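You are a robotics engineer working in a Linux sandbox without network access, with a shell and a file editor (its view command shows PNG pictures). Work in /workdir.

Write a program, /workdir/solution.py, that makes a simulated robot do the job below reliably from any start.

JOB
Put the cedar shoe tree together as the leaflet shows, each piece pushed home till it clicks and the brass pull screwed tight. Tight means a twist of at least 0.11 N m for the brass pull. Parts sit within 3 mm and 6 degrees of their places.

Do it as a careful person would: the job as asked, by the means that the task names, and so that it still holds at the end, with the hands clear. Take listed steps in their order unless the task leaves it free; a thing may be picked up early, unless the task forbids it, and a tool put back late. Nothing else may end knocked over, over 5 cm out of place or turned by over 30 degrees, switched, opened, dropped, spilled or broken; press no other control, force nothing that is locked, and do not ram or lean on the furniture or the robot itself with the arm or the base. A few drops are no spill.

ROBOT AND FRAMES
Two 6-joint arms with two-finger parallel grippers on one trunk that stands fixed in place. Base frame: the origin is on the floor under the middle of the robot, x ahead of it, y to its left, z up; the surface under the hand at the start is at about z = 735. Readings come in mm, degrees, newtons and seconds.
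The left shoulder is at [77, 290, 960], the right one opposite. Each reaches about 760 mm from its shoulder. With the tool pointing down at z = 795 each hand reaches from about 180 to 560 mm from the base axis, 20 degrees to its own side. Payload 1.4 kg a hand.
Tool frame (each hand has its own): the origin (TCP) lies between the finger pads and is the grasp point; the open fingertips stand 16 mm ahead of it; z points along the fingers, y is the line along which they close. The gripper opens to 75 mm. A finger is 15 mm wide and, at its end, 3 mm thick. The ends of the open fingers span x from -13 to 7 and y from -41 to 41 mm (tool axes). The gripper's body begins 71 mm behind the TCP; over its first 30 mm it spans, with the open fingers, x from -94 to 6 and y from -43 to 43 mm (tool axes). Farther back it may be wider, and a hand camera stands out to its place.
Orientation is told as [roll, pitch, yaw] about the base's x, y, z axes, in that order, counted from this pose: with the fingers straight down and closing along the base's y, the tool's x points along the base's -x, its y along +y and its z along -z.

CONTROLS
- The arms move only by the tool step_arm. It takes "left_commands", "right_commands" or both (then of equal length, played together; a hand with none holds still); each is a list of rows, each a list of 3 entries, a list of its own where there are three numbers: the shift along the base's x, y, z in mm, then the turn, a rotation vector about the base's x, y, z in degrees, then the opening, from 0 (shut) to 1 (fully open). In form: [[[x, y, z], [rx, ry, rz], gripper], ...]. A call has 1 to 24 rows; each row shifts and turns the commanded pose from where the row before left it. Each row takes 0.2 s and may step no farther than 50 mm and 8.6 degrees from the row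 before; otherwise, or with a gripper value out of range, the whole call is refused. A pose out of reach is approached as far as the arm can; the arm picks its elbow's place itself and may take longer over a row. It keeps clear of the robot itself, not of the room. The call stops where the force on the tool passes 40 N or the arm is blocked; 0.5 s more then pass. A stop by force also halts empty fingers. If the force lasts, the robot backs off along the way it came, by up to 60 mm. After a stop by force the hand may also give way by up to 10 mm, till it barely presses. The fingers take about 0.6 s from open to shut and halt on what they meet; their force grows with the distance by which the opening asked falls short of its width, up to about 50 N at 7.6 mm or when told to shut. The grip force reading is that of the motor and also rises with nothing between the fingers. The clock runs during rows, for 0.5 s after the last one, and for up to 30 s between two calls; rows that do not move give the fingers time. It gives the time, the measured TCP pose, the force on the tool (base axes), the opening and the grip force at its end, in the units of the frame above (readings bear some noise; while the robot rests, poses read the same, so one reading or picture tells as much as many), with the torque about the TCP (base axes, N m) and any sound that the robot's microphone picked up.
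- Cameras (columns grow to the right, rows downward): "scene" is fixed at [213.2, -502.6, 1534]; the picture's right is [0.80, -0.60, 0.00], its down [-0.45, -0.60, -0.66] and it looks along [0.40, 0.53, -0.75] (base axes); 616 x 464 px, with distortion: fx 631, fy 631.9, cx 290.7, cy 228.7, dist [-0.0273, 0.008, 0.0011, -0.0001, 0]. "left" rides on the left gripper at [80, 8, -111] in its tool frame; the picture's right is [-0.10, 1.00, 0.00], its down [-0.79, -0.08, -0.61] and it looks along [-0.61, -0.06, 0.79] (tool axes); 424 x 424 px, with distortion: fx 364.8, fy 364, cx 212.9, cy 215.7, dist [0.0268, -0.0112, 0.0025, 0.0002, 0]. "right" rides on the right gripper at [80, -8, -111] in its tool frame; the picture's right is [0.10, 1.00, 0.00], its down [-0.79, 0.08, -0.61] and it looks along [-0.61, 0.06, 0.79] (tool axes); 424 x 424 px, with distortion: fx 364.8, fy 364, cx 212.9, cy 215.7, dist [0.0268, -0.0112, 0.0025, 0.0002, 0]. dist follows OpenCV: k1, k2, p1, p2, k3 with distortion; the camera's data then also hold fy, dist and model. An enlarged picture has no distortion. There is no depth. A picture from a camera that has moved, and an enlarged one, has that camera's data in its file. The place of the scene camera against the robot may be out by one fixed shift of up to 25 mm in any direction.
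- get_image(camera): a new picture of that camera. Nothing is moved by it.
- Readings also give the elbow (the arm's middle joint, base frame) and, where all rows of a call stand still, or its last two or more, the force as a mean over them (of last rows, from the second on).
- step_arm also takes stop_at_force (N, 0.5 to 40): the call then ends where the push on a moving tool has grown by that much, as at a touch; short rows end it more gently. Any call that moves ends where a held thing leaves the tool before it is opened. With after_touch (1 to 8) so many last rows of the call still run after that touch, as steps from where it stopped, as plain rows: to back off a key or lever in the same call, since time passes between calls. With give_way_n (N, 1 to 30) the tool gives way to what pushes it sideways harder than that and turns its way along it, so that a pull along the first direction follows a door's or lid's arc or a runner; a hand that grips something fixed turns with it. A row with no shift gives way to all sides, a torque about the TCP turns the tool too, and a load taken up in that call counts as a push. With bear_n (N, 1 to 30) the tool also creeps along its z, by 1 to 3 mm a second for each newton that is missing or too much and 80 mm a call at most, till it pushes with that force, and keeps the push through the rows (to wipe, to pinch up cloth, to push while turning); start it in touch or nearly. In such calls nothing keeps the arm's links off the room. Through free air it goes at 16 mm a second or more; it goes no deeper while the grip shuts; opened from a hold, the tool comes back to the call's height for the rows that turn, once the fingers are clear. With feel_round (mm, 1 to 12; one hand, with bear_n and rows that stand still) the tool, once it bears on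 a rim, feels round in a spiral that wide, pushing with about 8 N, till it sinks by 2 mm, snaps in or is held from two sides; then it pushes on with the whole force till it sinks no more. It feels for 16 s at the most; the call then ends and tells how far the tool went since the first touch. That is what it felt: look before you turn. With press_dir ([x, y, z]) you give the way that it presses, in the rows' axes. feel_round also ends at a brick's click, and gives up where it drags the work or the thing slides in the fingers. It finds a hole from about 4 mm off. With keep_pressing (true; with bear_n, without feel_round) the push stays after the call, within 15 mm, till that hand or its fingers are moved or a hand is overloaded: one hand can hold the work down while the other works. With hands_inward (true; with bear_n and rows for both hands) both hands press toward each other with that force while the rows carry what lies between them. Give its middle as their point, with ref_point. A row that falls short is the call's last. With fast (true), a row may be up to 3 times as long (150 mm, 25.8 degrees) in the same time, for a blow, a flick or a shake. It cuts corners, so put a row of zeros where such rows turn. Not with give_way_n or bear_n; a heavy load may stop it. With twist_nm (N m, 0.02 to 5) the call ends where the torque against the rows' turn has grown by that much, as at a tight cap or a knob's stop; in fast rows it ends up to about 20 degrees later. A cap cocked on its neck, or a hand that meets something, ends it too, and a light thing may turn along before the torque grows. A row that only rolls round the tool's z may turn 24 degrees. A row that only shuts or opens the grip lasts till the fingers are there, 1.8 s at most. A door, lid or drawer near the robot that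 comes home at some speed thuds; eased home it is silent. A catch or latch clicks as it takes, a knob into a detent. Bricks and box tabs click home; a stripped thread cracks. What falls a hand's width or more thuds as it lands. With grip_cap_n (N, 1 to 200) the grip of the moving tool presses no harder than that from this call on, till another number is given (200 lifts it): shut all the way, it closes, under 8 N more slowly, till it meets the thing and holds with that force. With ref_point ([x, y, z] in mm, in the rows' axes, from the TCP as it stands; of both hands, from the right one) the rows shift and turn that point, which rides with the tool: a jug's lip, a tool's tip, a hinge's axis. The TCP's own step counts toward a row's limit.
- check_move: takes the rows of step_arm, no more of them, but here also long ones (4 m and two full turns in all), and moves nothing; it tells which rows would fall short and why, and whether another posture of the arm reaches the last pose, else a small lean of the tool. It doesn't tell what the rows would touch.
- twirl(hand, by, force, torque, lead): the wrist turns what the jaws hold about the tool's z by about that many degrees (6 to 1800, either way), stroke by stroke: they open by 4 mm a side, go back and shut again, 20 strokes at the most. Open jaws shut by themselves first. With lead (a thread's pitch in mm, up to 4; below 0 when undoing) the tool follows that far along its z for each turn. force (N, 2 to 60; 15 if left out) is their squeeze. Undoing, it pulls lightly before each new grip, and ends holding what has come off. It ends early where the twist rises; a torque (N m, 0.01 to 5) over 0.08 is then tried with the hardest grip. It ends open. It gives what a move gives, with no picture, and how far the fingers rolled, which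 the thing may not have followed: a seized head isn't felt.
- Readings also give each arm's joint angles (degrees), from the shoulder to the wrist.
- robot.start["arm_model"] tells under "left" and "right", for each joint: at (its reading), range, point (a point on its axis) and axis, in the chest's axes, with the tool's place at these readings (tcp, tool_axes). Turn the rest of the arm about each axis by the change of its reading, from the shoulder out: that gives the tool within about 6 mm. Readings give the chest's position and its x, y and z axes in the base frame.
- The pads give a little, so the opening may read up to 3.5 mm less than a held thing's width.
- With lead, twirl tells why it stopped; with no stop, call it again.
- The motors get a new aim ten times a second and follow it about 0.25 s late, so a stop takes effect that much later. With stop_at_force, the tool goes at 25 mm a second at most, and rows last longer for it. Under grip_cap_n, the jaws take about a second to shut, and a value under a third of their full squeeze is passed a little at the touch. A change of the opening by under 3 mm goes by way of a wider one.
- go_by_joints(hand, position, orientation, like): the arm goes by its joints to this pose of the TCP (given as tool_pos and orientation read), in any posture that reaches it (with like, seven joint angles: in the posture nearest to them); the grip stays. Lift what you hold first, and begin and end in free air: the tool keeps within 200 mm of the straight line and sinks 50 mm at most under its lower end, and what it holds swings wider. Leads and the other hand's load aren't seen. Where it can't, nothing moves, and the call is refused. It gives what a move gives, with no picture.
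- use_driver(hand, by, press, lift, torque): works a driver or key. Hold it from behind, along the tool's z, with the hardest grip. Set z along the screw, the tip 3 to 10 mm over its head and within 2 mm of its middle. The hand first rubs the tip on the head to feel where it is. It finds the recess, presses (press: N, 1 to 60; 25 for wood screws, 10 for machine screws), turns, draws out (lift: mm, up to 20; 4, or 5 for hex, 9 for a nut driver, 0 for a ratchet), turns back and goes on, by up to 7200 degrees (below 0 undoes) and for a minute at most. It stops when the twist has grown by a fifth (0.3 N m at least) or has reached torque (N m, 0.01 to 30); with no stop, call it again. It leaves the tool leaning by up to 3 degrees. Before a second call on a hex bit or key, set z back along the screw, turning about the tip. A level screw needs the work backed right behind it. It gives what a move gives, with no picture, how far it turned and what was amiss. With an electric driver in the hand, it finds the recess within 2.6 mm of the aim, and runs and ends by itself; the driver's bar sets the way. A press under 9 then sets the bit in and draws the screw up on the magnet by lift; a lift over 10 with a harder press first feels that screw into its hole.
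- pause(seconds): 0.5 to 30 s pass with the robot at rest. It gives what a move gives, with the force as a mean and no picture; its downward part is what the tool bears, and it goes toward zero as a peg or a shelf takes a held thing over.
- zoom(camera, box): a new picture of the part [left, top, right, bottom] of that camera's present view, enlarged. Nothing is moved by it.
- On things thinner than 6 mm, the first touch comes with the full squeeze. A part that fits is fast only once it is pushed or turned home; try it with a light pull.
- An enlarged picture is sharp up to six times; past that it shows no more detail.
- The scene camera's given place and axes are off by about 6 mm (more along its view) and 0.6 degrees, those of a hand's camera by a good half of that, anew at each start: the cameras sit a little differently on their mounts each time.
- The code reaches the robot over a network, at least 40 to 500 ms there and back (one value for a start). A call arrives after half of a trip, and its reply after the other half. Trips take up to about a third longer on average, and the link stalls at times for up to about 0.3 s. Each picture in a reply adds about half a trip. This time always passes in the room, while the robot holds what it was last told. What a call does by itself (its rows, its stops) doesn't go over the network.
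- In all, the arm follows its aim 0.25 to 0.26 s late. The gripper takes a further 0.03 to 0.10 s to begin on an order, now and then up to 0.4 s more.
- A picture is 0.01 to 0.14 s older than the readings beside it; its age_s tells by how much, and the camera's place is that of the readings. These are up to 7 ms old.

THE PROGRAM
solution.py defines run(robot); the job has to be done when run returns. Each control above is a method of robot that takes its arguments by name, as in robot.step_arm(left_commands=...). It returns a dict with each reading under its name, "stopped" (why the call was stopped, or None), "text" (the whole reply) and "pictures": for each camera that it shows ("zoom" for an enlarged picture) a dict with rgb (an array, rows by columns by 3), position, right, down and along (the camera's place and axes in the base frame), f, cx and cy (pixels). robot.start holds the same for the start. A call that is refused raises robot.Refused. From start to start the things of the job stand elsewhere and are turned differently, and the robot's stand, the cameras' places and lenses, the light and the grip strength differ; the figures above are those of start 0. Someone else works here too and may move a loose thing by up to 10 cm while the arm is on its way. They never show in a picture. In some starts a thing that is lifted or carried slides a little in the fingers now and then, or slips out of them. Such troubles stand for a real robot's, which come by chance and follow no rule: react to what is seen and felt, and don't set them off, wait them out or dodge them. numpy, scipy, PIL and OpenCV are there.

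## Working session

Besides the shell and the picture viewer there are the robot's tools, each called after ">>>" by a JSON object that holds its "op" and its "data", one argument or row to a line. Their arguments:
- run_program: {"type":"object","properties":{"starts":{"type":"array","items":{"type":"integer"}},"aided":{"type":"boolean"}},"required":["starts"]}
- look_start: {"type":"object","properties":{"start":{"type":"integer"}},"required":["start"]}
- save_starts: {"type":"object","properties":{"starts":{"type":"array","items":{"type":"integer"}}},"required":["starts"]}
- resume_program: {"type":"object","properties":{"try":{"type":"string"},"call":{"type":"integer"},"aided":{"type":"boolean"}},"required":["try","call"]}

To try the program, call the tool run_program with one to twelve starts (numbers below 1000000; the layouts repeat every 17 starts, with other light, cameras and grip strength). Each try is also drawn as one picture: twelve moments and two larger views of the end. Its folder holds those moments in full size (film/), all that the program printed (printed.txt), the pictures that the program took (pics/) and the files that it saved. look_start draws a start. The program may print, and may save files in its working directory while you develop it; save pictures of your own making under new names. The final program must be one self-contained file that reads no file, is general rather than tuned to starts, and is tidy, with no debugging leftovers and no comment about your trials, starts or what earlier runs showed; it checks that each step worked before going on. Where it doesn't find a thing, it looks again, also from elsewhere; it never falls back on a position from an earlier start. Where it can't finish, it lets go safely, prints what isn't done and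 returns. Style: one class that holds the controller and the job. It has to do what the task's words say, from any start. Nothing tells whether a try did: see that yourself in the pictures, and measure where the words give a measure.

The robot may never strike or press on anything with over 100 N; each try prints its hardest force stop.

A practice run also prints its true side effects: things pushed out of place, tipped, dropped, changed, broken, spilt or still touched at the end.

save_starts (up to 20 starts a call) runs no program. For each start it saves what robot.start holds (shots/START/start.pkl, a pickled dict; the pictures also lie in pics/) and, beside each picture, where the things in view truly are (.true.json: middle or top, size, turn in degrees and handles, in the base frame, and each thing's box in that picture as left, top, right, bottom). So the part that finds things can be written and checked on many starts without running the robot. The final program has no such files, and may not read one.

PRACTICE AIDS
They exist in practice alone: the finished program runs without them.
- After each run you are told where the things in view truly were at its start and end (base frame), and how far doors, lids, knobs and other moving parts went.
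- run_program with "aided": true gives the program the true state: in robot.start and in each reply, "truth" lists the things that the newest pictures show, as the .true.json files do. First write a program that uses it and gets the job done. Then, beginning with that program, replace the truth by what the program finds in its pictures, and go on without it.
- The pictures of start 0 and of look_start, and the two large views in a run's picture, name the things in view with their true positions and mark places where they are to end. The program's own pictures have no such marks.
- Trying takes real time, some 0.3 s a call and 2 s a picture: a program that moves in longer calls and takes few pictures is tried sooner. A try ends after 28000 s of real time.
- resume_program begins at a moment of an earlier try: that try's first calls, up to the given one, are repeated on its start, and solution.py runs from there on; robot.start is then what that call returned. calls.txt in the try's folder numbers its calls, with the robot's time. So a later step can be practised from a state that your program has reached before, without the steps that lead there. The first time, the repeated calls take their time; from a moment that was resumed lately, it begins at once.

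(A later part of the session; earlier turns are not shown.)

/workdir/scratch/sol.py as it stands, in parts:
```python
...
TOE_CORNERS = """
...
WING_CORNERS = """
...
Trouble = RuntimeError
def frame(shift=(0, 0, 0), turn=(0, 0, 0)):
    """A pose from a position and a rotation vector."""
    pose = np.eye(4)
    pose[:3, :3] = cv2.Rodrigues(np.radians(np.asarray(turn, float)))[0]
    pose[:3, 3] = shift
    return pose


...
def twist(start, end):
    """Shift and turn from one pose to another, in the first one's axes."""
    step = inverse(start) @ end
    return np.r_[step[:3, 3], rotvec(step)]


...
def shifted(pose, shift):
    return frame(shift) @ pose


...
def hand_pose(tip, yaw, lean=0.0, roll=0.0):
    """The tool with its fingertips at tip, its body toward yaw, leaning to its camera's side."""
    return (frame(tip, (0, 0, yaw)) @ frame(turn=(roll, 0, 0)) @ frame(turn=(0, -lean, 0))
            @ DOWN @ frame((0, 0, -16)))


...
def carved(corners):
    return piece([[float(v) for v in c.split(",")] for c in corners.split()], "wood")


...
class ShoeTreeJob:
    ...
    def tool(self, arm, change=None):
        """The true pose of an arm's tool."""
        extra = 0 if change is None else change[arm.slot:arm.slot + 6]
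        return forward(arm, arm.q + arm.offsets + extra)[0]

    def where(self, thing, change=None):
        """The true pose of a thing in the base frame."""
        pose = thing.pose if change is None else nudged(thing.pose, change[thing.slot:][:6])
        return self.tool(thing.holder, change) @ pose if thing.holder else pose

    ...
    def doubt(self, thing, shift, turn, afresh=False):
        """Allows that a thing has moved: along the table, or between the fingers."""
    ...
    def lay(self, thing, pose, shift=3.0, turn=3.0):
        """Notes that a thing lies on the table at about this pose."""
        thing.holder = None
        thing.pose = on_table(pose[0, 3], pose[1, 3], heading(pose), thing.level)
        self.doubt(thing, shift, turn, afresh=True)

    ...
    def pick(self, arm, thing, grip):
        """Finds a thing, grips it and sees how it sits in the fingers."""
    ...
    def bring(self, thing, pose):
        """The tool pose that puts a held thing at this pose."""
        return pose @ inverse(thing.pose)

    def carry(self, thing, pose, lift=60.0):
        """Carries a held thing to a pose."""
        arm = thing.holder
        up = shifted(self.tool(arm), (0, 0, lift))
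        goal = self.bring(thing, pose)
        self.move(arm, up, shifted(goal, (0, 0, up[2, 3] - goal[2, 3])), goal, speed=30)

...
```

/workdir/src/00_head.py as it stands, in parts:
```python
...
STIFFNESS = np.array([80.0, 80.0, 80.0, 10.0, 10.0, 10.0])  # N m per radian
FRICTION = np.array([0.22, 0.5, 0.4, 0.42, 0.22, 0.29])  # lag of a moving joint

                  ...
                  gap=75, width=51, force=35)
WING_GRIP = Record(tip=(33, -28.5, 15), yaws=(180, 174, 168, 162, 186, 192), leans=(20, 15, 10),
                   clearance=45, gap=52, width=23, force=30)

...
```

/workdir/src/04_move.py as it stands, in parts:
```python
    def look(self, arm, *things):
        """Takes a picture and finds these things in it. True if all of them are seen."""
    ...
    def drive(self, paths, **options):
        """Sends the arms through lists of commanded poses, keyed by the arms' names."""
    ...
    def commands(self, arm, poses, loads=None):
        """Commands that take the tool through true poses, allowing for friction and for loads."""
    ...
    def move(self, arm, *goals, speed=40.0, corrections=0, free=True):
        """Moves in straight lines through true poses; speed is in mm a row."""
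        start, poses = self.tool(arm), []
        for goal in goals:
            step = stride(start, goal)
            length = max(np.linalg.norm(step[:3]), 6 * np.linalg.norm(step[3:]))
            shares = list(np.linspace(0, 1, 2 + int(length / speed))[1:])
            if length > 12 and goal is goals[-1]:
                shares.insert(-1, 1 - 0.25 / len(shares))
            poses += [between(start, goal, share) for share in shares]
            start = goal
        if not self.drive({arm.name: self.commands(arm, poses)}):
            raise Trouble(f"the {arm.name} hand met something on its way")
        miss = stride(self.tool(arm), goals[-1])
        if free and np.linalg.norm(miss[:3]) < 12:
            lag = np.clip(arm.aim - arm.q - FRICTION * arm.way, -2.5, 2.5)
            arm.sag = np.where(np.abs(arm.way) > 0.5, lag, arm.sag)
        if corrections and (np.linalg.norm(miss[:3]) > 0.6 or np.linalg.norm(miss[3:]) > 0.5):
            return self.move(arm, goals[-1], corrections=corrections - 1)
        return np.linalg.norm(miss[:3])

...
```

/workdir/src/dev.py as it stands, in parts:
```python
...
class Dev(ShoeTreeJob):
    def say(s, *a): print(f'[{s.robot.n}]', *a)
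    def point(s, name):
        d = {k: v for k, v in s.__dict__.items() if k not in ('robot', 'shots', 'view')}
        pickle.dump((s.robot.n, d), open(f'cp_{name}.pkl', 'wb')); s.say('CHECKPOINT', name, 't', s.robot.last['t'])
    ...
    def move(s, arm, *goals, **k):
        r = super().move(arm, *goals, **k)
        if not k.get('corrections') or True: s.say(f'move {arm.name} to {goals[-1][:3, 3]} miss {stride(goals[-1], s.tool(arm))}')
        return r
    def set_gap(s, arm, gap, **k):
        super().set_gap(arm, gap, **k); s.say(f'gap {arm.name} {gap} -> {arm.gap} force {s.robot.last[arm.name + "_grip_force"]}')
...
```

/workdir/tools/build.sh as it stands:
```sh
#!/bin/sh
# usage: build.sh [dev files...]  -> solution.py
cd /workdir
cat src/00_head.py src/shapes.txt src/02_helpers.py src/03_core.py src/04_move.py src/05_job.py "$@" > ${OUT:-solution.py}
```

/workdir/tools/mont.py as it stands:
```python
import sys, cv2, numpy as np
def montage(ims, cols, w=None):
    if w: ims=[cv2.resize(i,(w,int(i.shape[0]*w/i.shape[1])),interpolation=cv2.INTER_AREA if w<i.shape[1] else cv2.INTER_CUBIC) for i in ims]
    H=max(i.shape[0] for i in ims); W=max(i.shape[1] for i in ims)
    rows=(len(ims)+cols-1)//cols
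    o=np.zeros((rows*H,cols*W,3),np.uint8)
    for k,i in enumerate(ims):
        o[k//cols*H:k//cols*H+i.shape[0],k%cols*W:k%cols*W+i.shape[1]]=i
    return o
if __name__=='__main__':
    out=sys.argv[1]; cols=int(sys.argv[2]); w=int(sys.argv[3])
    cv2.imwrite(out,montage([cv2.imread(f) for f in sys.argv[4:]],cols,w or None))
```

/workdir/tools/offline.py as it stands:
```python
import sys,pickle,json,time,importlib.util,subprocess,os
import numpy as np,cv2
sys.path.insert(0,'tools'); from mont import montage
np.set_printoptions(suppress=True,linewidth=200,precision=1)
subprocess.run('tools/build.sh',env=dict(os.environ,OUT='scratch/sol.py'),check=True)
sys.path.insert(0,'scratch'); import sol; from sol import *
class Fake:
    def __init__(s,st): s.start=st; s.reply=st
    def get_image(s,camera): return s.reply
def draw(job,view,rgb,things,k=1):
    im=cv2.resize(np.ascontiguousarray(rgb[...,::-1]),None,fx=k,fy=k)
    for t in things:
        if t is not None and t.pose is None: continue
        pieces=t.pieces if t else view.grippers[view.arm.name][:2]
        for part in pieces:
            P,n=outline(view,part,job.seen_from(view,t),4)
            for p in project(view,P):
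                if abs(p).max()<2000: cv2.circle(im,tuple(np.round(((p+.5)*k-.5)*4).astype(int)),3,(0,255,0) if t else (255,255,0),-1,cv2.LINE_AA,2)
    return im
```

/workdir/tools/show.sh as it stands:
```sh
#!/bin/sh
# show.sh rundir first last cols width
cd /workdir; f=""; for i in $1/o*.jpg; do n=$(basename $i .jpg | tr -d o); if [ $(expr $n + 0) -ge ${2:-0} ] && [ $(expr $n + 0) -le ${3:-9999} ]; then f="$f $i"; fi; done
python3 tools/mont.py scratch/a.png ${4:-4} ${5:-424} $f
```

View /workdir/start0/pics/000_scene.png

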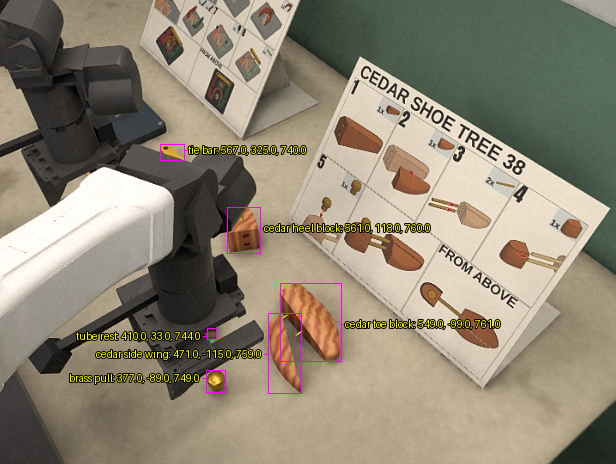

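```bash
cd /workdir; ls runs/009_start2 runs/009_start2/*/ | head -100; cat runs/009_start2/printed.txt | cut -c1-220; cat tools/lag.py; cat src/shapes.txt | head -8
```

```text
runs/009_start2:
calls.txt
cp_end.pkl
cp_near.pkl
cp_surveyed.pkl
cp_toe.pkl
cp_wing.pkl
film
film.png
log.pkl
o003.jpg
o005.jpg
o008.jpg
o011.jpg
o013.jpg
o015.jpg
o017.jpg
o022.jpg
o024.jpg
o029.jpg
o031.jpg
o033.jpg
o038.jpg
o040.jpg
pics
printed.txt
solution.py
v003.pkl
v005.pkl
v008.pkl
v011.pkl
v013.pkl
v015.pkl
v017.pkl
v022.pkl
v024.pkl
v029.pkl
v031.pkl
v033.pkl
v038.pkl
v040.pkl

runs/009_start2/film/:
00_0s.png
01_8s.png
02_13s.png
03_21s.png
04_27s.png
05_32s.png
06_32s.png
07_37s.png
08_43s.png
09_49s.png
10_55s.png
11_55s.png

runs/009_start2/pics/:
000_left.json
000_left.png
000_right.json
000_right.png
000_scene.json
000_scene.png
003_right.json
003_right.png
006_left.json
006_left.png
009_right.json
009_right.png
013_right.json
013_right.png
016_right.json
016_right.png
018_right.json
018_right.png
021_right.json
021_right.png
027_right.json
027_right.png
029_right.json
029_right.png
035_right.json
035_right.png
038_right.json
038_right.png
040_right.json
040_right.png
046_right.json
046_right.png
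049_right.json
049_right.png
[1] move left to [298.6 300.  940.9] miss [ 2.9  0.3 -0.7  0.1  0.1 -0.1]
[2] move right to [ 342.2 -221.3  984.9] miss [-1.2  1.9 -0.6  0.1 -0.1  0.3]
[3] track right fingers: True q=0.71 shown=0.45 n=112 [-6.6  0.4  3.2  0.1 -0.  -0.1] 
[3] detect right toe block: True (array([ 536.9, -180.9,  735. ]), -89) vs truth [ 2.2 10.5  0. ] 1.0
[3] detect right side wing: True (array([ 487.8, -213.7,  735. ]), -117) vs truth [-2.   8.7  0. ] 1.3
[3] detect right heel block: False  
[3] detect right first tube: True (array([493.6, -51.3, 753. ]), 102) 
[3] detect right second tube: True (array([453.3, -59.8, 753. ]), 102) 
[3] detect right brass pull: False  
[4] move left to [318.4 157.9 986.8] miss [-3.4  2.9  0.5  0.2  0.4 -0.1]
[5] track left fingers: True q=0.85 shown=0.42 n=106 [ 0.3  5.   2.  -0.1  0.1 -0.1] 
[5] track left toe block: None q=0.00 shown=0.00 n=0  
[5] track left side wing: False q=0.00 shown=0.76 n=65  
[5] detect left heel block: True (array([519. ,  13.6, 735. ]), -95) vs truth [5.3 0.7 0. ] 0.1
[5] track left first tube: False q=0.47 shown=0.77 n=53  
[5] track left second tube: None q=0.00 shown=0.24 n=17  
[5] detect left brass pull: False  
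[6] move left to [298.6 300.  940.9] miss [-0.1 -1.1 -3.4  0.1 -0.3  0.1]
[7] move right to [ 342.6 -367.3  982. ] miss [ 1.5 -1.  -0.5 -0.2  0.2 -0.4]
[8] track right fingers: True q=0.87 shown=0.40 n=100 [ 0. -0.  0. -0. -0. -0.] 
[8] track right toe block: True q=0.86 shown=1.00 n=146 [ 6.5 -3.8 -0.7  0.7 -0.3  0.2] vs truth [-12.6   6.4   0. ] -0.5
[8] track right side wing: True q=1.00 shown=1.00 n=138 [-0.5 -0.1 -0.2 -0.1 -0.1 -0.1] vs truth [-10.    4.4   0. ] -0.2
[8] track right heel block: None q=0.00 shown=0.00 n=0  
[8] track right first tube: None q=0.00 shown=0.00 n=0  
[8] track right second tube: None q=0.00 shown=0.00 n=0  
[8] detect right brass pull: True (array([ 429.5, -457.9,  735. ]), 0) 
[8] CHECKPOINT surveyed t 12.2
[9] move left to [298.6 300.  940.9] miss [-0.6 -0.7  1.4  0.1  0.1  0.1]
[10] move right to [ 537.3 -288.7  834.6] miss [ 1.  -2.   1.6  0.2 -0.3  0.2]
[11] track right toe block: False q=0.08 shown=1.00 n=240  
[11] detect right toe block: False  
[12] move right to [ 342.2 -221.3  984.9] miss [-0.9 -1.6 -1.   0.   0.5 -0.2]
[13] track right fingers: True q=0.84 shown=0.44 n=111 [ 0. -0.  0.  0.  0. -0.] 
[13] detect right toe block: True (array([ 528.8, -262.6,  735. ]), -94) vs truth [-11.5   2.6   0. ] -0.5
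[13] track right side wing: True q=0.99 shown=1.00 n=145 [ 1.2 -0.5 -0.4 -0.  -0.1  0. ] vs truth [-10.    3.8   0. ] -0.2
[13] track right heel block: True q=0.85 shown=0.92 n=83 [ -6.9 -13.6   0.4   0.    0.1  -1.2] vs truth [-4.1  4.9  0. ] -1.5
[13] track right first tube: True q=0.99 shown=1.00 n=93 [-0.  -0.6  0.   0.  -0.  -0.3] 
[13] track right second tube: True q=0.95 shown=1.00 n=100 [0.1 0.1 0.  0.  0.  0. ] 
[13] track right brass pull: None q=0.00 shown=0.00 n=0  
[14] move right to [ 534.2 -368.2  834.6] miss [ 2.4  1.5  2.4 -0.5 -0.3  0.1]
[15] track right toe block: True q=0.80 shown=1.00 n=237 [-1.  -1.7  6.1 -0.2  0.6  0.1] vs truth [-7.3  1.1  0. ] -0.7
[16] move right to [ 539.7 -328.3  806.8] miss [-3.4 -2.8 -0.9  0.2  0.1  0. ]
[17] track right toe block: True q=0.94 shown=0.90 n=211 [-0.3  1.1  0.8  0.1 -0.1  0.2] vs truth [-6.8  1.4  0. ] -0.6
[20] move right to [ 541.8 -307.5  755.8] miss [ 0.6  1.1  1.8  0.  -0.   0.2]
[20] move right to [ 541.8 -307.5  755.8] miss [ 0.6  1.1  1.8  0.  -0.   0.2]
[20] move right to [ 541.8 -307.5  755.8] miss [ 0.6  1.1  1.8  0.  -0.   0.2]
[21] gap right 0 -> 51.6 force 32.4
[22] track right toe block held: True q=0.85 shown=0.77 n=169 [-0.1  0.3 -1.1 -0.5 -0.2 -0.2] vs truth [-7.6  2.4  0.3] -168.1
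[23] move right to [356.9 -58.7 766.9] miss [-2.1  1.5 -3.1 -0.1  0.6  0. ]
[24] track right toe block held: True q=0.85 shown=0.76 n=168 [ 0.2  0.3 -0.2  0.  -0.3 -0.2] vs truth [-7.1  5.7  1.7] 138.4
[25] move right to [356.7 -58.6 755. ] miss [-0.1  1.1  3.6  0.2  0.2 -0.2]
[26] gap right 75.0 -> 75.0 force 0.0
[27] move right to [361.8 -78.3 808.6] miss [ 1.7  1.3  2.5  0.5 -0.2 -0.2]
[28] move right to [ 373.2 -114.5  838. ] miss [ 1.1  0.9  2.9  0.1 -0.2 -0.1]
[29] track right toe block: True q=0.86 shown=1.00 n=238 [ 1.5  1.   2.4 -0.   0.3 -0.3] vs truth [-6.7  5.7  0. ] -0.4
[29] CHECKPOINT toe t 41.0
[30] move right to [ 413.3 -288.5  845.8] miss [ 1.5 -0.8 -3.6 -0.1  0.1 -0.2]
[31] track right side wing: True q=0.94 shown=1.00 n=197 [ 2.   0.8 -1.8 -0.1 -0.2  0.1] vs truth [-6.4  2.9  0. ] -0.3
[32] move right to [ 433.3 -254.1  807.3] miss [-2.4  1.1  1.2  0.4 -0.2  0.3]
[33] track right side wing: True q=0.97 shown=0.92 n=189 [-2.1 -1.8 -0.   0.1  0.   0.3] vs truth [-6.5  2.9  0. ] -0.2
[36] move right to [ 440.6 -240.6  765. ] miss [ 1.   1.4  1.4  0.2 -0.   0.4]
[36] move right to [ 440.6 -240.6  765. ] miss [ 1.   1.4  1.4  0.2 -0.   0.4]
[36] move right to [ 440.6 -240.6  765. ] miss [ 1.   1.4  1.4  0.2 -0.   0.4]
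[37] gap right 0 -> 21.2 force 28.8
[38] track right side wing held: True q=0.84 shown=0.74 n=146 [-0.1 -0.3  0.1  1.2  1.1 -0.2] vs truth [-4.7  4.   0.8] 132.1
[38] CHECKPOINT wing t 50.8
[39] move right to [296.1 -69.2 769.3] miss [-0.2 -2.1  4.2 -0.3  0.2 -0.2]
[40] track right side wing held: True q=0.61 shown=0.69 n=137 [-0.4 -0.1  1.5 -1.   1.8 -0.2] vs truth [-3.3  6.2  4.9] 137.9
[40] track right toe block: True q=0.91 shown=0.45 n=108 [-0.5  0.9  1.4  0.1  0.1 -0.2] vs truth [-7.6  5.3  0. ] -0.7
[40] CHECKPOINT near t 54.6
[40] CHECKPOINT end t 54.6
__import__('sys').path.insert(0,'tools')
from offline import *
np.set_printoptions(precision=2,formatter={'float':lambda v:'%6.2f'%v})
d=sys.argv[1]; s=int(d.split('start')[1].strip('/'))%17; h=sys.argv[2]
st=pickle.load(open(f'shots/{s}/start.pkl','rb')); job=ShoeTreeJob(Fake(st)); arm=getattr(job,h); cmd=arm.read
for i,(name,kw,out) in enumerate(pickle.load(open(d+'/log.pkl','rb'))):
    if name!='step_arm' or h+'_commands' not in kw: continue
    q0=arm.q.copy(); job.sense(out); hist=[cmd]
    for a,w,g in kw[h+'_commands']:
        p=cmd[:3,3]+a; cmd=frame(turn=w)@cmd; cmd[:3,3]=p; hist.append(cmd)
    qc=joints_for(arm,cmd,arm.q)[0]; qp=joints_for(arm,hist[-2],arm.q)[0]
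    print('%3d %2d'%(i+1,len(hist)-1),'moved',arm.q-q0,'last',qc-qp,'lag',qc-arm.q)
TOE_CORNERS = """
0,23.7,0 0,-15,0 0,26.1,31.1 0,25.7,36.4 0,-15,51.9 0,10.5,52 15.8,3.2,52.2 30.9,35,0 26.4,1.1,49.2
42.6,37.8,0 35.2,36.3,13.4 44.2,36.6,18.6 35.5,35.8,19.6 46.6,38.3,12.5 55.7,38.1,0 57.7,37.4,12.5
56.5,35,18 59.9,-15,33.5 69.8,35.1,0 70.9,34.3,12.3 70.6,30.9,17.8 82.5,30.5,0 84.1,29.2,12.3
84.5,24.3,19.1 93.9,24.7,0 102.4,19.3,0 96.3,22.9,12.7 102.7,-15,18.5 97,17.5,19.5 95.4,-15,22
96.6,3.7,25.9 109.5,13.6,0 113.5,3.9,0 114.7,-5.6,0 107.1,-15,0 114.7,-7.8,5.2 106.7,-15,10.5
111,-11.3,11.7 113,10.2,12.9 105.7,16.4,14.3 106.2,-15,14.7 111.7,-10,16.1 114.3,5.1,18.3
107.4,11,19.2 112.6,-6,19.3 112.9,-0.8,20.6 106.7,2.1,22.9 117.9,-2.2,5.1 117.7,4.3,7.5
```

```bash
cd /workdir; tools/show.sh runs/009_start2 15 40 4 400; python3 tools/lag.py runs/009_start2 right
```

```text
  2  5 moved [  3.64  -6.23   1.15  -7.52   0.31 -12.36] last [  0.16  -0.38   0.11  -0.51  -0.04  -0.83] lag [ -0.14  -0.27   0.03  -0.19  -0.13  -0.34]
  7  6 moved [-29.24   1.76  -0.90  -0.97   1.97  -0.13] last [ -1.38   0.45  -0.43  -0.05   0.09   0.06] lag [ -0.58   0.26  -0.38  -0.23  -0.00  -0.10]
 10 17 moved [ 12.22  49.56 -39.22   0.54 -22.54 -92.62] last [  0.11   1.21  -1.67   0.91  -0.13  -1.63] lag [  0.16   0.29  -0.08   0.37  -0.27  -0.14]
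 12 15 moved [ 16.77 -50.08  39.83  -2.56  22.00  91.36] last [  0.52  -0.61   0.25   0.52   0.58   1.98] lag [  0.51  -0.85   0.65   0.11   0.34   0.52]
 14 12 moved [-25.11  51.79 -43.57   6.24 -21.31 -96.05] last [ -0.35   1.97  -2.84   1.54  -0.13  -2.11] lag [ -0.32   0.20   0.37   0.08  -0.56  -0.40]
 16  3 moved [  3.56  -0.66   7.34  -7.33  -1.07   3.82] last [ -0.00   0.47   0.77  -1.23  -0.00  -0.01] lag [  0.35   0.71  -0.00  -0.45  -0.16   0.39]
 18  6 moved [  2.85   4.89   2.46  -8.69   0.08   2.95] last [  0.14   0.28   0.16  -0.50  -0.01   0.15] lag [  0.26   0.44   0.40  -0.70  -0.13   0.35]
 19  1 moved [  0.06  -0.49   0.85  -0.63   0.19  -0.04] last [  0.14  -1.27   0.39  -0.25   0.22   0.17] lag [  0.35  -0.34  -0.06  -0.32  -0.10   0.57]
 20  1 moved [  0.22   0.15  -0.75   0.73   0.01   0.16] last [  0.08   1.22  -1.25   1.21  -0.10   0.22] lag [  0.21   0.73  -0.56   0.16  -0.22   0.63]
 21  1 moved [ -0.06   0.29  -0.44   0.41  -0.28   0.33] last [  0.00   0.00   0.00   0.00   0.00   0.00] lag [  0.27   0.44  -0.11  -0.26   0.06   0.30]
 23 17 moved [ 39.74 -23.87  43.83 -28.27   1.59  21.49] last [ -0.00   0.89   0.29  -1.18  -0.00  -0.00] lag [ -0.26   0.11   0.43  -0.62  -0.08   0.03]
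 25  2 moved [ -0.34   0.71   0.41  -1.51  -0.31  -0.25] last [ -0.11   0.57   0.32  -1.10  -0.05  -0.25] lag [ -0.24   0.53   0.72  -1.28  -0.29  -0.27]
 26  1 moved [ -0.00   0.18  -0.13   0.15   0.04   0.02] last [  0.00   0.00   0.00   0.00   0.00   0.00] lag [ -0.24   0.35   0.85  -1.42  -0.33  -0.29]
 27  4 moved [ -3.21  -8.11  -1.44  10.20  -0.75  -3.16] last [ -0.26  -0.59  -0.21   0.90  -0.00  -0.28] lag [ -0.10  -0.61  -0.22   0.33  -0.19  -0.06]
 28  3 moved [ -5.87  -4.64  -0.82   7.52  -0.71  -6.15] last [ -0.76  -0.48  -0.17   0.96  -0.07  -0.81] lag [ -0.15  -0.35   0.11   0.07  -0.21  -0.24]
 30  8 moved [-27.71  -3.15   3.66  -4.45   4.82  17.03] last [ -0.96   0.16  -0.29   0.23   0.20   0.62] lag [ -0.07  -0.08   0.20   0.04   0.11   0.26]
 32  4 moved [  5.39   6.88  -0.83  -7.66   0.54   5.06] last [  0.00   0.83   0.57  -1.40   0.00   0.00] lag [  0.13   0.58   0.23  -0.52   0.33   0.15]
 34  5 moved [  2.56   7.86  -1.08  -7.30   0.72   2.05] last [  0.14   0.55  -0.04  -0.55  -0.03   0.14] lag [  0.13   0.41   0.08  -0.96   0.19   0.44]
 35  1 moved [ -0.32  -0.17   1.43  -1.23   0.39   0.52] last [ -0.68  -1.17   1.44  -0.44   0.19   0.18] lag [ -0.23  -0.59   0.09  -0.17  -0.00   0.10]
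 36  1 moved [  0.16  -0.02  -1.15   1.18  -0.54  -0.58] last [  0.52   0.48  -1.59   1.63  -0.69  -0.92] lag [  0.14  -0.09  -0.35   0.28  -0.15  -0.24]
 37  1 moved [  0.11   0.04  -0.70   1.13  -0.21  -0.13] last [  0.00   0.00   0.00   0.00   0.00   0.00] lag [  0.03  -0.13   0.34  -0.85   0.06  -0.11]
 39 15 moved [ 34.80  -8.49  12.70  -0.17  -0.61  -8.61] last [  0.00   1.19   0.39  -1.58   0.00   0.00] lag [  0.15   1.11   0.68  -1.88   0.03   0.13]
```

View /workdir/scratch/a.png

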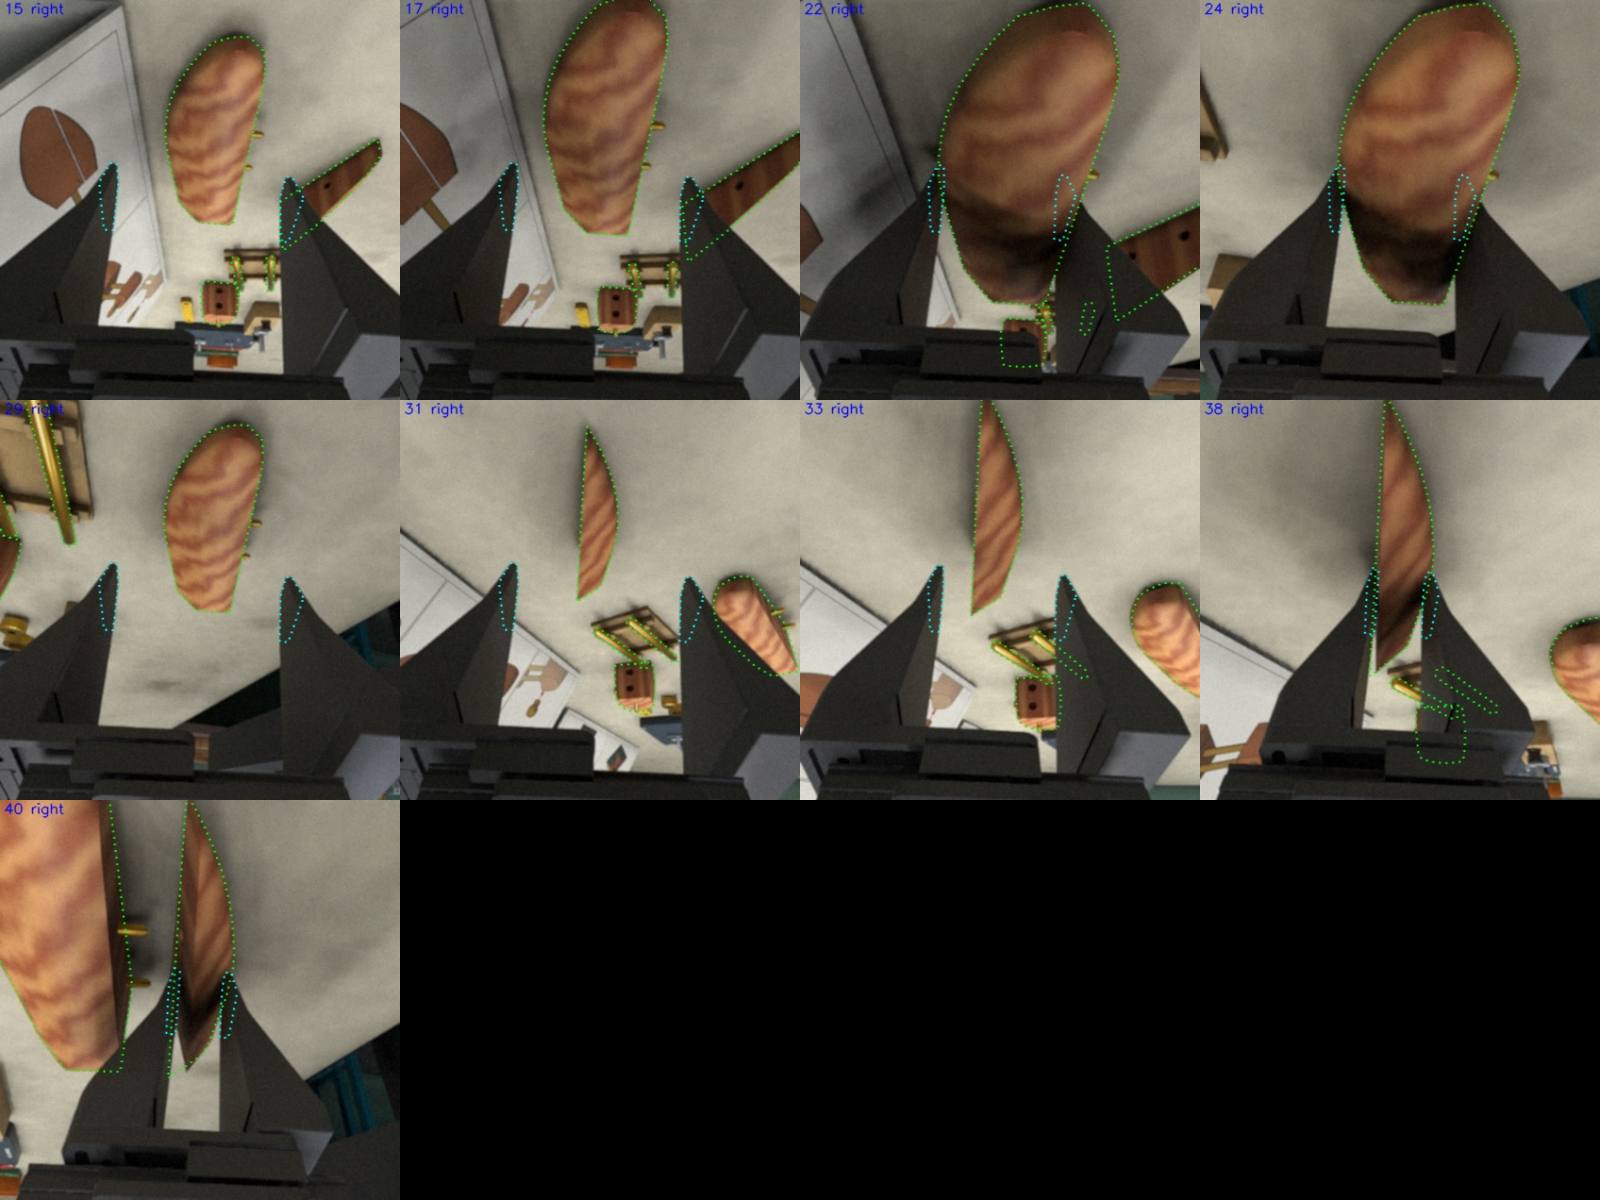

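```bash
cd /workdir; cat tools/offline.py; sed -n 9,34p src/shapes.txt; cat > scratch/t4.py <<'E'
__import__('sys').path.insert(0,'tools')
from offline import *
toe,wing=carved(TOE_CORNERS),carved(WING_CORNERS)
def ext(p,x,z,s):
    n=p.planes; r=-(n[:,0]*x+n[:,2]*z+n[:,3])
    hi=np.min(r[n[:,1]>1e-3]/n[n[:,1]>1e-3,1]); lo=np.max(r[n[:,1]<-1e-3]/n[n[:,1]<-1e-3,1])
    return (hi if s>0 else lo) if hi>lo else np.nan
print('z   ',' '.join('%12d'%x for x in range(1,100,9)))
for z in range(2,50,4):
    print('%3d'%z,' '.join('%6.1f %5.1f'%(ext(wing,x,z,-1),ext(toe,x,z,1)) for x in range(1,100,9)))
E
python3 scratch/t4.py
```

```text
import sys,pickle,json,time,importlib.util,subprocess,os
import numpy as np,cv2
sys.path.insert(0,'tools'); from mont import montage
np.set_printoptions(suppress=True,linewidth=200,precision=1)
subprocess.run('tools/build.sh',env=dict(os.environ,OUT='scratch/sol.py'),check=True)
sys.path.insert(0,'scratch'); import sol; from sol import *
class Fake:
    def __init__(s,st): s.start=st; s.reply=st
    def get_image(s,camera): return s.reply
def draw(job,view,rgb,things,k=1):
    im=cv2.resize(np.ascontiguousarray(rgb[...,::-1]),None,fx=k,fy=k)
    for t in things:
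        if t is not None and t.pose is None: continue
        pieces=t.pieces if t else view.grippers[view.arm.name][:2]
        for part in pieces:
            P,n=outline(view,part,job.seen_from(view,t),4)
            for p in project(view,P):
                if abs(p).max()<2000: cv2.circle(im,tuple(np.round(((p+.5)*k-.5)*4).astype(int)),3,(0,255,0) if t else (255,255,0),-1,cv2.LINE_AA,2)
    return im
115.8,-5.4,16 117.5,-0.5,16.6"""
WING_CORNERS = """
0,-35.2,0 0,-16,0 0,-35.7,18.8 0,-34.3,30.1 0,-32.4,34.4 0,-16,48.6 12.5,-37.6,0 11.5,-16,45.7
23.5,-39.5,0 20.9,-39.4,13.4 18.1,-38.2,21 19.9,-35.3,29 23.3,-16,42.4 33,-40.7,0 30.4,-40.9,12.2
28,-39.8,18.9 29.2,-36.1,25.8 41.4,-40.7,0 39.5,-41.2,11.5 38.6,-39.9,17.3 38.8,-36,22.9 48.5,-40,0
49.1,-40,10.6 49.1,-38.4,15.8 48.9,-34.9,20.5 49.5,-16,34.6 56.4,-38.3,0 59.3,-37.4,9.8
59.1,-36,14.5 67.5,-35,0 69.6,-34.1,9.2 68.8,-33.4,13.5 68.9,-30.1,18.2 78.8,-30.7,0 79,-30.6,8.4
77.9,-30.2,12.7 78,-26.6,18 88.3,-26.1,0 93.7,-23,6.8 87.1,-26.9,7.5 86.5,-26.5,12.5
94.3,-22.3,12.7 93.3,-20.7,16.9 86.1,-23.4,17.7 90.7,-16,21.8 95.9,-21.8,0 100.6,-18.7,0
104.4,-16,0 104.2,-16,9.4 100.2,-18.6,11.9 103.6,-16,14 99.1,-18.4,15.6 101.4,-16,16.7
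96.7,-16,19.5"""
HEEL_CORNERS = """
-57.3,6.8,0 -58.3,0,0 -57.1,-7.1,0 -57.8,8.7,8 -58.9,1.6,8 -58.6,-6.1,8 -55.9,-10.8,8 -55.1,12.3,28
-57.7,6.2,28 -58.6,0.4,28 -58,-4.8,28 -56,-10.1,28 -55.8,6.3,39 -57.3,0,39 -55.5,-7.1,39
-49.9,17.3,0 -54.4,12.6,0 -53.6,-13.3,0 -48.3,-18.3,0 -46.9,20.1,8 -52.5,15.8,8 -52.8,-15.2,8
-46.3,-20.2,8 -45,21.3,17 -49.5,18.7,17 -53.6,14.9,17 -53.9,-14.3,17 -49,-18.7,17 -50.1,17.4,28
-51.3,-16.1,28 -49.5,15.9,39 -53.9,11.7,39 -52.1,-13.1,39 -49.2,-16.1,39 -45.5,16.4,50
-50.4,12.2,50 -53.3,7.1,50 -54.7,-0.1,50 -53.1,-7.5,50 -49.4,-12.8,50 -45,-16.3,50 -42.6,21.9,0
-42.1,-21.6,0 -35.5,-23.6,0 -38.2,23.9,8 -36.4,-24.1,8 -39.3,23.6,17 -44.7,-21.3,17 -39.5,-23.4,17
-36.4,24,28 -43.9,21.5,28 -43.8,-21.2,28 -35.1,-23.9,28 -36.1,22.8,39 -43.7,19.7,39 -45,-18.7,39
-37.6,-21.9,39 -40.1,19.2,50 -40.3,-18.6,50 -34.2,24.3,0 -25.9,-25.1,0 -27.2,26,8 -25.5,-25.7,8
-31.1,25.7,17 -30.6,-25.4,17 -27.2,25.4,28 -25,-25.3,28 -26.6,24,39 -26.1,-23.9,39 -33,21,50
-34.2,-20.3,50 -25.3,-21.6,50 -25,25.4,0 -18.8,26.5,17 -17,-26.7,17 -15.5,25.5,28 -23.8,22.1,50
-13.6,25.3,0 -13.6,-25.8,0 -14.3,26.2,8 -13.6,-26.5,8 -13.5,-25.9,28 -11.8,22.3,50 -13.5,-22.3,50
0,23.8,0 0,-26,0 0,24.4,8 0,-26.6,8 0,24.7,17 0,-26.9,17 0,24,28 0,-26.2,28 0,-24.7,39 0,21.4,50
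0,-22.6,50"""
z               1           10           19           28           37           46           55           64           73           82           91
  2  -35.4  24.2  -37.2  27.5  -38.8  30.8  -40.2  34.1  -40.8  36.5  -40.3  37.9  -38.6  38.1  -36.0  36.3  -32.9  33.9  -29.2  30.6  -24.6  26.1
  6  -35.6  24.5  -37.3  27.8  -38.9  31.1  -40.3  34.2  -41.0  36.6  -40.4  38.1  -38.6  37.9  -36.0  36.2  -32.9  33.7  -29.2  30.4  -24.6  25.9
 10  -35.7  24.8  -37.3  28.1  -39.0  31.4  -40.5  34.2  -41.1  36.7  -40.4  38.2  -38.5  37.7  -35.8  36.0  -32.6  33.6  -29.0  30.1  -24.4  25.8
 14  -35.8  25.1  -37.4  28.4  -39.1  31.6  -40.4  34.2  -40.7  36.6  -39.5  37.9  -37.3  37.1  -34.7  35.1  -31.3  32.4  -27.6  28.9  -23.4  24.6
 18  -35.9  25.5  -37.3  28.7  -38.6  31.6  -39.9  34.1  -39.7  36.2  -37.6  36.6  -34.8  35.2  -31.9  32.7  -28.6  29.8  -24.8  26.1  -20.6  21.7
 22  -35.5  25.8  -36.8  29.0  -38.1  31.6  -38.3  33.8  -37.0  34.3  -34.3  32.8  -30.7  30.5  -27.0  27.7  -23.3  24.5  -19.4  20.7    nan  16.3
 26  -35.0  26.1  -36.3  29.0  -36.5  31.2  -36.1  31.8  -32.6  30.4  -29.0  28.4  -25.3  25.5  -21.6  22.4  -17.8  18.5    nan  13.9    nan   7.6
 30  -34.4  26.4  -34.6  28.7  -34.3  29.2  -30.9  27.9  -27.3  26.2  -23.6  23.4  -19.9  20.3  -16.1  16.3    nan  11.5    nan   5.1    nan   nan
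 34  -32.6  26.1  -31.2  26.6  -28.9  25.3  -25.5  23.8  -21.9  21.3  -18.2  18.1    nan  14.1    nan   9.1    nan   nan    nan   nan    nan   nan
 38  -28.1  24.0  -26.6  22.7  -23.5  21.4  -20.1  19.1  -16.4  15.9    nan  11.9    nan   6.7    nan   nan    nan   nan    nan   nan    nan   nan
 42  -23.5  20.1  -21.4  18.8  -18.2  17.0    nan  13.7    nan   9.7    nan   4.2    nan   nan    nan   nan    nan   nan    nan   nan    nan   nan
 46  -18.8  16.2  -16.1  14.8    nan  11.4    nan   7.4    nan   nan    nan   nan    nan   nan    nan   nan    nan   nan    nan   nan    nan   nan
```

```bash
cd /workdir; python3 - <<'E'
import re
p='src/04_move.py'; s=open(p).read()
s=s.replace("""        if not self.drive({arm.name: self.commands(arm, poses)}):
            raise Trouble(f"the {arm.name} hand met something on its way")""","""        path = self.commands(arm, poses)
        if not self.drive({arm.name: path + path[-1:] * 2}):
            raise Trouble(f"the {arm.name} hand met something on its way")""")
open(p,'w').write(s)
p='src/00_head.py'; s=open(p).read()
s=s.replace("tip=(33, -28.5, 15)","tip=(36, -28.5, 5)").replace("clearance=45, gap=52, width=23","clearance=55, gap=52, width=24")
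s=s.replace("FRICTION = np.array([0.22, 0.5, 0.4, 0.42, 0.22, 0.29])","FRICTION = np.array([0.18, 0.35, 0.25, 0.2, 0.15, 0.2])")
open(p,'w').write(s)
E
cat > src/x2.py <<'E'
RESUME='/workdir/runs/009_start2/cp_toe.pkl'
def rel(j):
    r=twist(j.where(j.toe), j.where(j.wing)); j.say('REL wing', r); return r
def experiment(j):
    R=j.right; R.sag[:]=0
    j.pick(R, j.wing, WING_GRIP); j.point('wing')
    j.carry(j.wing, j.where(j.toe) @ frame((0, -24, 8)))
    j.look(R, j.wing, j.toe); rel(j)
    j.move(R, j.bring(j.wing, j.where(j.toe) @ frame((0, -17, 2.5))), speed=8, corrections=3)
    j.look(R, j.wing, j.toe); rel(j); j.point('near')
    j.move(R, j.bring(j.wing, j.where(j.toe) @ frame((0, -17, -1))), speed=8, free=False)
    j.look(R, j.wing, j.toe); rel(j)
    j.lay(j.wing, j.where(j.wing))
    j.set_gap(R, R.gap+6, rows=3)
    j.move(R, shifted(j.tool(R),(0,0,55)), speed=12)
    j.look(R, j.wing, j.toe); rel(j); j.point('set')
    R.opening=0
    j.move(R, j.where(j.toe) @ hand_pose((42,-68,50),180,20,0), j.where(j.toe) @ hand_pose((42,-68,5),180,20,0), speed=12, corrections=1)
    j.look(R, j.wing, j.toe); rel(j); j.point('beside')
    for y in (-56,-51,-46,-41):
        j.move(R, j.where(j.toe) @ hand_pose((42,y,5),180,20,0), speed=2, free=False)
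        j.doubt(j.wing,4,3); j.doubt(j.toe,2,2)
        j.look(R, j.wing, j.toe); rel(j)
    j.point('pushed')
E
tools/build.sh src/dev.py src/x2.py; tail -5 runs/009_start2/calls.txt | cut -c1-200;  sed -n 28,32p runs/009_start2/calls.txt | cut -c1-200
```

```text
36 48.8 s step_arm
37 50.8 s step_arm
38 50.9 s get_image
39 54.6 s step_arm
40 54.7 s get_image
28 41.0 s step_arm
29 41.1 s get_image
30 43.4 s step_arm
31 43.5 s get_image
32 45.2 s step_arm
```

>>> {"op": "resume_program", "data": {
  "try": "009_start2",
  "call": 29,
  "aided": true
}}

```text
start 2: the program ran to its end; ended at 79 s after 32 calls; force stops 0; side effects: wt wing is still touched; picture: runs/010_start2/film.png
truly, at the start (base frame, mm): cedar toe block middle [549.0, -249.0, 761.0], turned -168.0 degrees; cedar side wing middle [442.0, -255.0, 759.0], turned -78.0 degrees; brass tube middle [459.0, -73.0, 753.0], turned -170.0 degrees; brass tube middle [498.0, -65.0, 753.0], turned -170.0 degrees; cedar heel block middle [518.0, 44.0, 760.0], turned 18.0 degrees; brass pull middle [443.0, -459.0, 749.0], turned -68.0 degrees; pivot pin middle [430.0, 128.0, 759.0], turned 180.0 degrees; last pin middle [430.0, 180.0, 773.0], turned 180.0 degrees; pin block middle [430.0, 180.0, 749.0], turned -90.0 degrees; pivot pin middle [430.0, 232.0, 759.0], turned 180.0 degrees; tube rest middle [479.0, -69.0, 744.0], turned -80.0 degrees; knurled nut middle [505.0, 175.0, 744.0], turned 180.0 degrees; tie bar middle [567.0, 175.0, 740.0], turned -88.0 degrees; shoe tree leaflet middle [690.0, -186.0, 868.0], turned -91.0 degrees
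truly, at the end (base frame, mm): cedar toe block middle [372.0, -77.0, 761.0], turned -156.0 degrees; cedar side wing middle [329.0, -81.0, 759.0], turned -12.0 degrees; brass tube middle [459.0, -73.0, 753.0], turned -170.0 degrees; brass tube middle [498.0, -65.0, 753.0], turned -170.0 degrees; cedar heel block middle [518.0, 44.0, 760.0], turned 18.0 degrees; tube rest middle [479.0, -69.0, 744.0], turned -80.0 degrees; pivot pin middle [430.0, 232.0, 759.0], turned 180.0 degrees; pivot pin middle [430.0, 128.0, 759.0], turned 180.0 degrees; last pin middle [430.0, 180.0, 773.0], turned 180.0 degrees; pin block middle [430.0, 180.0, 749.0], turned -90.0 degrees; knurled nut middle [505.0, 175.0, 744.0], turned 180.0 degrees; tie bar middle [567.0, 175.0, 740.0], turned -88.0 degrees; clamp arm middle [498.0, 546.0, 748.0], turned -93.0 degrees; shoe tree leaflet middle [690.0, -186.0, 868.0], turned -91.0 degrees; clamp arm middle [498.0, 643.0, 748.0], turned -87.0 degrees
  0.  -0.1 -0.1] vs truth [-7.7  5.5  0. ] -0.7
[47] REL wing [  0.5 -16.6   0.3   0.1   0.1  -0.5]
[48] gap right 30.1 -> 30.1 force 0.0
[49] move right to [300.9 -72.2 809.9] miss [ 0.7 -0.2 -0.1 -0.1  0.2 -0.1]
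[50] track right side wing: True q=0.98 shown=0.79 n=169 [-0.6 -0.1 -0.1  0.1  0.   0.4] vs truth [-7.8  5.6  0. ] -1.9
[50] track right toe block: True q=0.91 shown=0.62 n=156 [-0.   0.4 -0.2 -0.  -0.  -0.1] vs truth [-7.2  5.3  0. ] -0.8
[50] REL wing [ -0.1 -17.3   0.    0.    0.   -0. ]
[50] CHECKPOINT set t 67.2
[52] move right to [280.7 -82.8 755. ] miss [ 0.4  1.1 -0.5 -0.1 -0.  -0.1]
[52] move right to [280.7 -82.8 755. ] miss [ 0.4  1.1 -0.5 -0.1 -0.  -0.1]
[53] track right side wing: True q=0.88 shown=0.73 n=138 [-0.4 -0.7 -0.3 -0.1 -0.1  0. ] vs truth [-8.   5.8  0. ] -1.9
[53] track right toe block: True q=0.85 shown=0.42 n=96 [ 0.1  0.1  0.2 -0.   0.  -0.1] vs truth [-7.1  5.4  0. ] -0.8
[53] REL wing [ -0.1 -17.4   0.    0.    0.   -0. ]
[53] CHECKPOINT beside t 71.2
[54] move right to [292.4 -79.6 755. ] miss [ 1.8  0.2  0.1  0.1  0.  -0.3]
[55] track right side wing: True q=0.85 shown=0.62 n=117 [0.3 5.5 0.1 0.  0.  1.4] vs truth [-7.5  4.5  0. ] -16.4
[55] track right toe block: True q=0.87 shown=0.44 n=98 [ 0.5  0.5 -0.4 -0.  -0.  -0.3] vs truth [-6.8  5.1  0. ] -1.1
[55] REL wing [ -0.4 -12.7   0.    0.    0.    1.7]
[56] move right to [297.6 -78.3 755. ] miss [ 2.3 -0.2 -0.4  0.2 -0.2 -0.1]
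[57] track right side wing: True q=0.94 shown=0.30 n=57 [ 1.3  7.5  0.2  0.1  0.  -1.1] vs truth [-7.3  4.7  0. ] -11.5
[57] track right toe block: True q=0.90 shown=0.24 n=54 [ 1.  -0.6  0.  -0.  -0.   0.4] vs truth [-6.7  4.3  0. ] -0.8
[57] REL wing [-0.2 -5.   0.   0.   0.   0.3]
[58] move right to [302.6 -78.3 755. ] miss [ 1.  -2.1 -0.1  0.1  0.1 -0.4]
[59] track right side wing: True q=0.86 shown=0.27 n=50 [ 1.   2.8  0.1  0.   0.  -0.3] vs truth [-7.7  4.6  0. ] -22.9
[59] track right toe block: True q=0.82 shown=0.35 n=76 [-0.  -0.7 -0.1 -0.1  0.   0.4] vs truth [-6.7  4.5  0. ] 1.6
[59] REL wing [ 0.8 -1.6  0.   0.   0.  -0.5]
[60] move right to [307.4 -77.2 755. ] miss [-1.1 -0.8 -0.4  0.1  0.4  0. ]
[61] track right side wing: True q=0.95 shown=0.23 n=43 [0.3 3.5 0.1 0.  0.  0. ] vs truth [-6.1  3.2  0. ] -22.8
[61] track right toe block: True q=0.82 shown=0.33 n=72 [-0.2  3.3  0.5  0.1  0.1 -0.5] vs truth [-7.5  3.8  0. ] 2.1
[61] REL wing [ 1.4 -1.7  0.   0.   0.  -0.1]
[61] CHECKPOINT pushed t 79.0
[61] CHECKPOINT end t 79.0
```

```bash
cd /workdir; head -30 runs/010_start2/printed.txt | cut -c1-200; tools/show.sh runs/010_start2 39 70 4 400; head -3 runs/010_start2/calls.txt; tail -3 runs/010_start2/calls.txt
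```

```text
[30] move right to [ 411.9 -291.1  835.8] miss [ 0.7 -0.8 -0.9  0.1  0.1 -0. ]
[31] track right side wing: True q=0.92 shown=1.00 n=195 [ 2.   0.9 -1.7 -0.  -0.2  0.1] vs truth [-6.4  2.9  0. ] -0.3
[32] move right to [ 430.1 -259.7  806.7] miss [-0.8  1.9  2.4  0.  -0.2  0.1]
[33] track right side wing: True q=0.97 shown=0.97 n=197 [-1.3 -1.  -0.2 -0.   0.1  0.1] vs truth [-6.5  2.9  0. ] -0.3
[36] move right to [ 439.1 -243.2  755. ] miss [0.  0.8 1.2 0.  0.4 0.3]
[36] move right to [ 439.1 -243.2  755. ] miss [0.  0.8 1.2 0.  0.4 0.3]
[36] move right to [ 439.1 -243.2  755. ] miss [0.  0.8 1.2 0.  0.4 0.3]
[37] gap right 0 -> 24.1 force 29.0
[38] track right side wing held: True q=0.98 shown=0.75 n=140 [-1.6  0.6  0.6  0.3  0.1 -0.5] vs truth [-7.1  4.8  1. ] 114.5
[38] CHECKPOINT wing t 52.5
[39] move right to [294.4 -75.  762.6] miss [-0.6 -2.1  0.5 -0.3  0.1 -0.2]
[40] track right side wing held: True q=0.90 shown=0.75 n=141 [-0.3 -0.1 -0.   0.1  0.3  0.1] vs truth [-8.5  7.4  2. ] -124.8
[40] track right toe block: True q=0.87 shown=0.41 n=94 [-2.1 -0.3  1.8  0.2  0.2  0.1] vs truth [-7.8  5.3  0. ] -0.7
[40] REL wing [  4.2 -25.1   6.3  -0.3  -0.2  -0.3]
[44] move right to [300.9 -73.3 757.4] miss [-2.1 -0.3 -1.4  0.1 -0.1  0.3]
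[44] move right to [300.9 -73.3 757.4] miss [-2.1 -0.3 -1.4  0.1 -0.1  0.3]
[44] move right to [300.9 -73.3 757.4] miss [-2.1 -0.3 -1.4  0.1 -0.1  0.3]
[44] move right to [300.9 -73.3 757.4] miss [-2.1 -0.3 -1.4  0.1 -0.1  0.3]
[45] track right side wing held: True q=0.95 shown=0.75 n=141 [-0.4 -0.1 -0.2 -0.2  0.1  0.1] vs truth [-8.3  5.8  0.8] 114.6
[45] track right toe block: True q=0.85 shown=0.40 n=89 [-0.3 -0.4  0.4 -0.  -0.   0.1] vs truth [-7.7  5.4  0. ] -0.7
[45] REL wing [  0.3 -19.3   0.6  -0.1   0.3   0.3]
[45] CHECKPOINT near t 61.9
[46] move right to [301.1 -73.6 754.1] miss [ 0.5  0.4  1.3  0.1  0.1 -0.5]
[47] track right side wing held: True q=0.92 shown=0.75 n=141 [ 0.1  0.1  0.   0.1 -0.1 -0. ] vs truth [-7.5  5.  -0.4] 150.7
[47] track right toe block: True q=0.80 shown=0.41 n=91 [ 0.6  0.4  0.3  0.  -0.1 -0.1] vs truth [-7.7  5.5  0. ] -0.7
[47] REL wing [  0.5 -16.6   0.3   0.1   0.1  -0.5]
[48] gap right 30.1 -> 30.1 force 0.0
[49] move right to [300.9 -72.2 809.9] miss [ 0.7 -0.2 -0.1 -0.1  0.2 -0.1]
[50] track right side wing: True q=0.98 shown=0.79 n=169 [-0.6 -0.1 -0.1  0.1  0.   0.4] vs truth [-7.8  5.6  0. ] -1.9
[50] track right toe block: True q=0.91 shown=0.62 n=156 [-0.   0.4 -0.2 -0.  -0.  -0.1] vs truth [-7.2  5.3  0. ] -0.8
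1 2.2 s step_arm
2 3.8 s step_arm
3 3.9 s get_image
59 77.3 s get_image
60 79.0 s step_arm
61 79.1 s get_image
```

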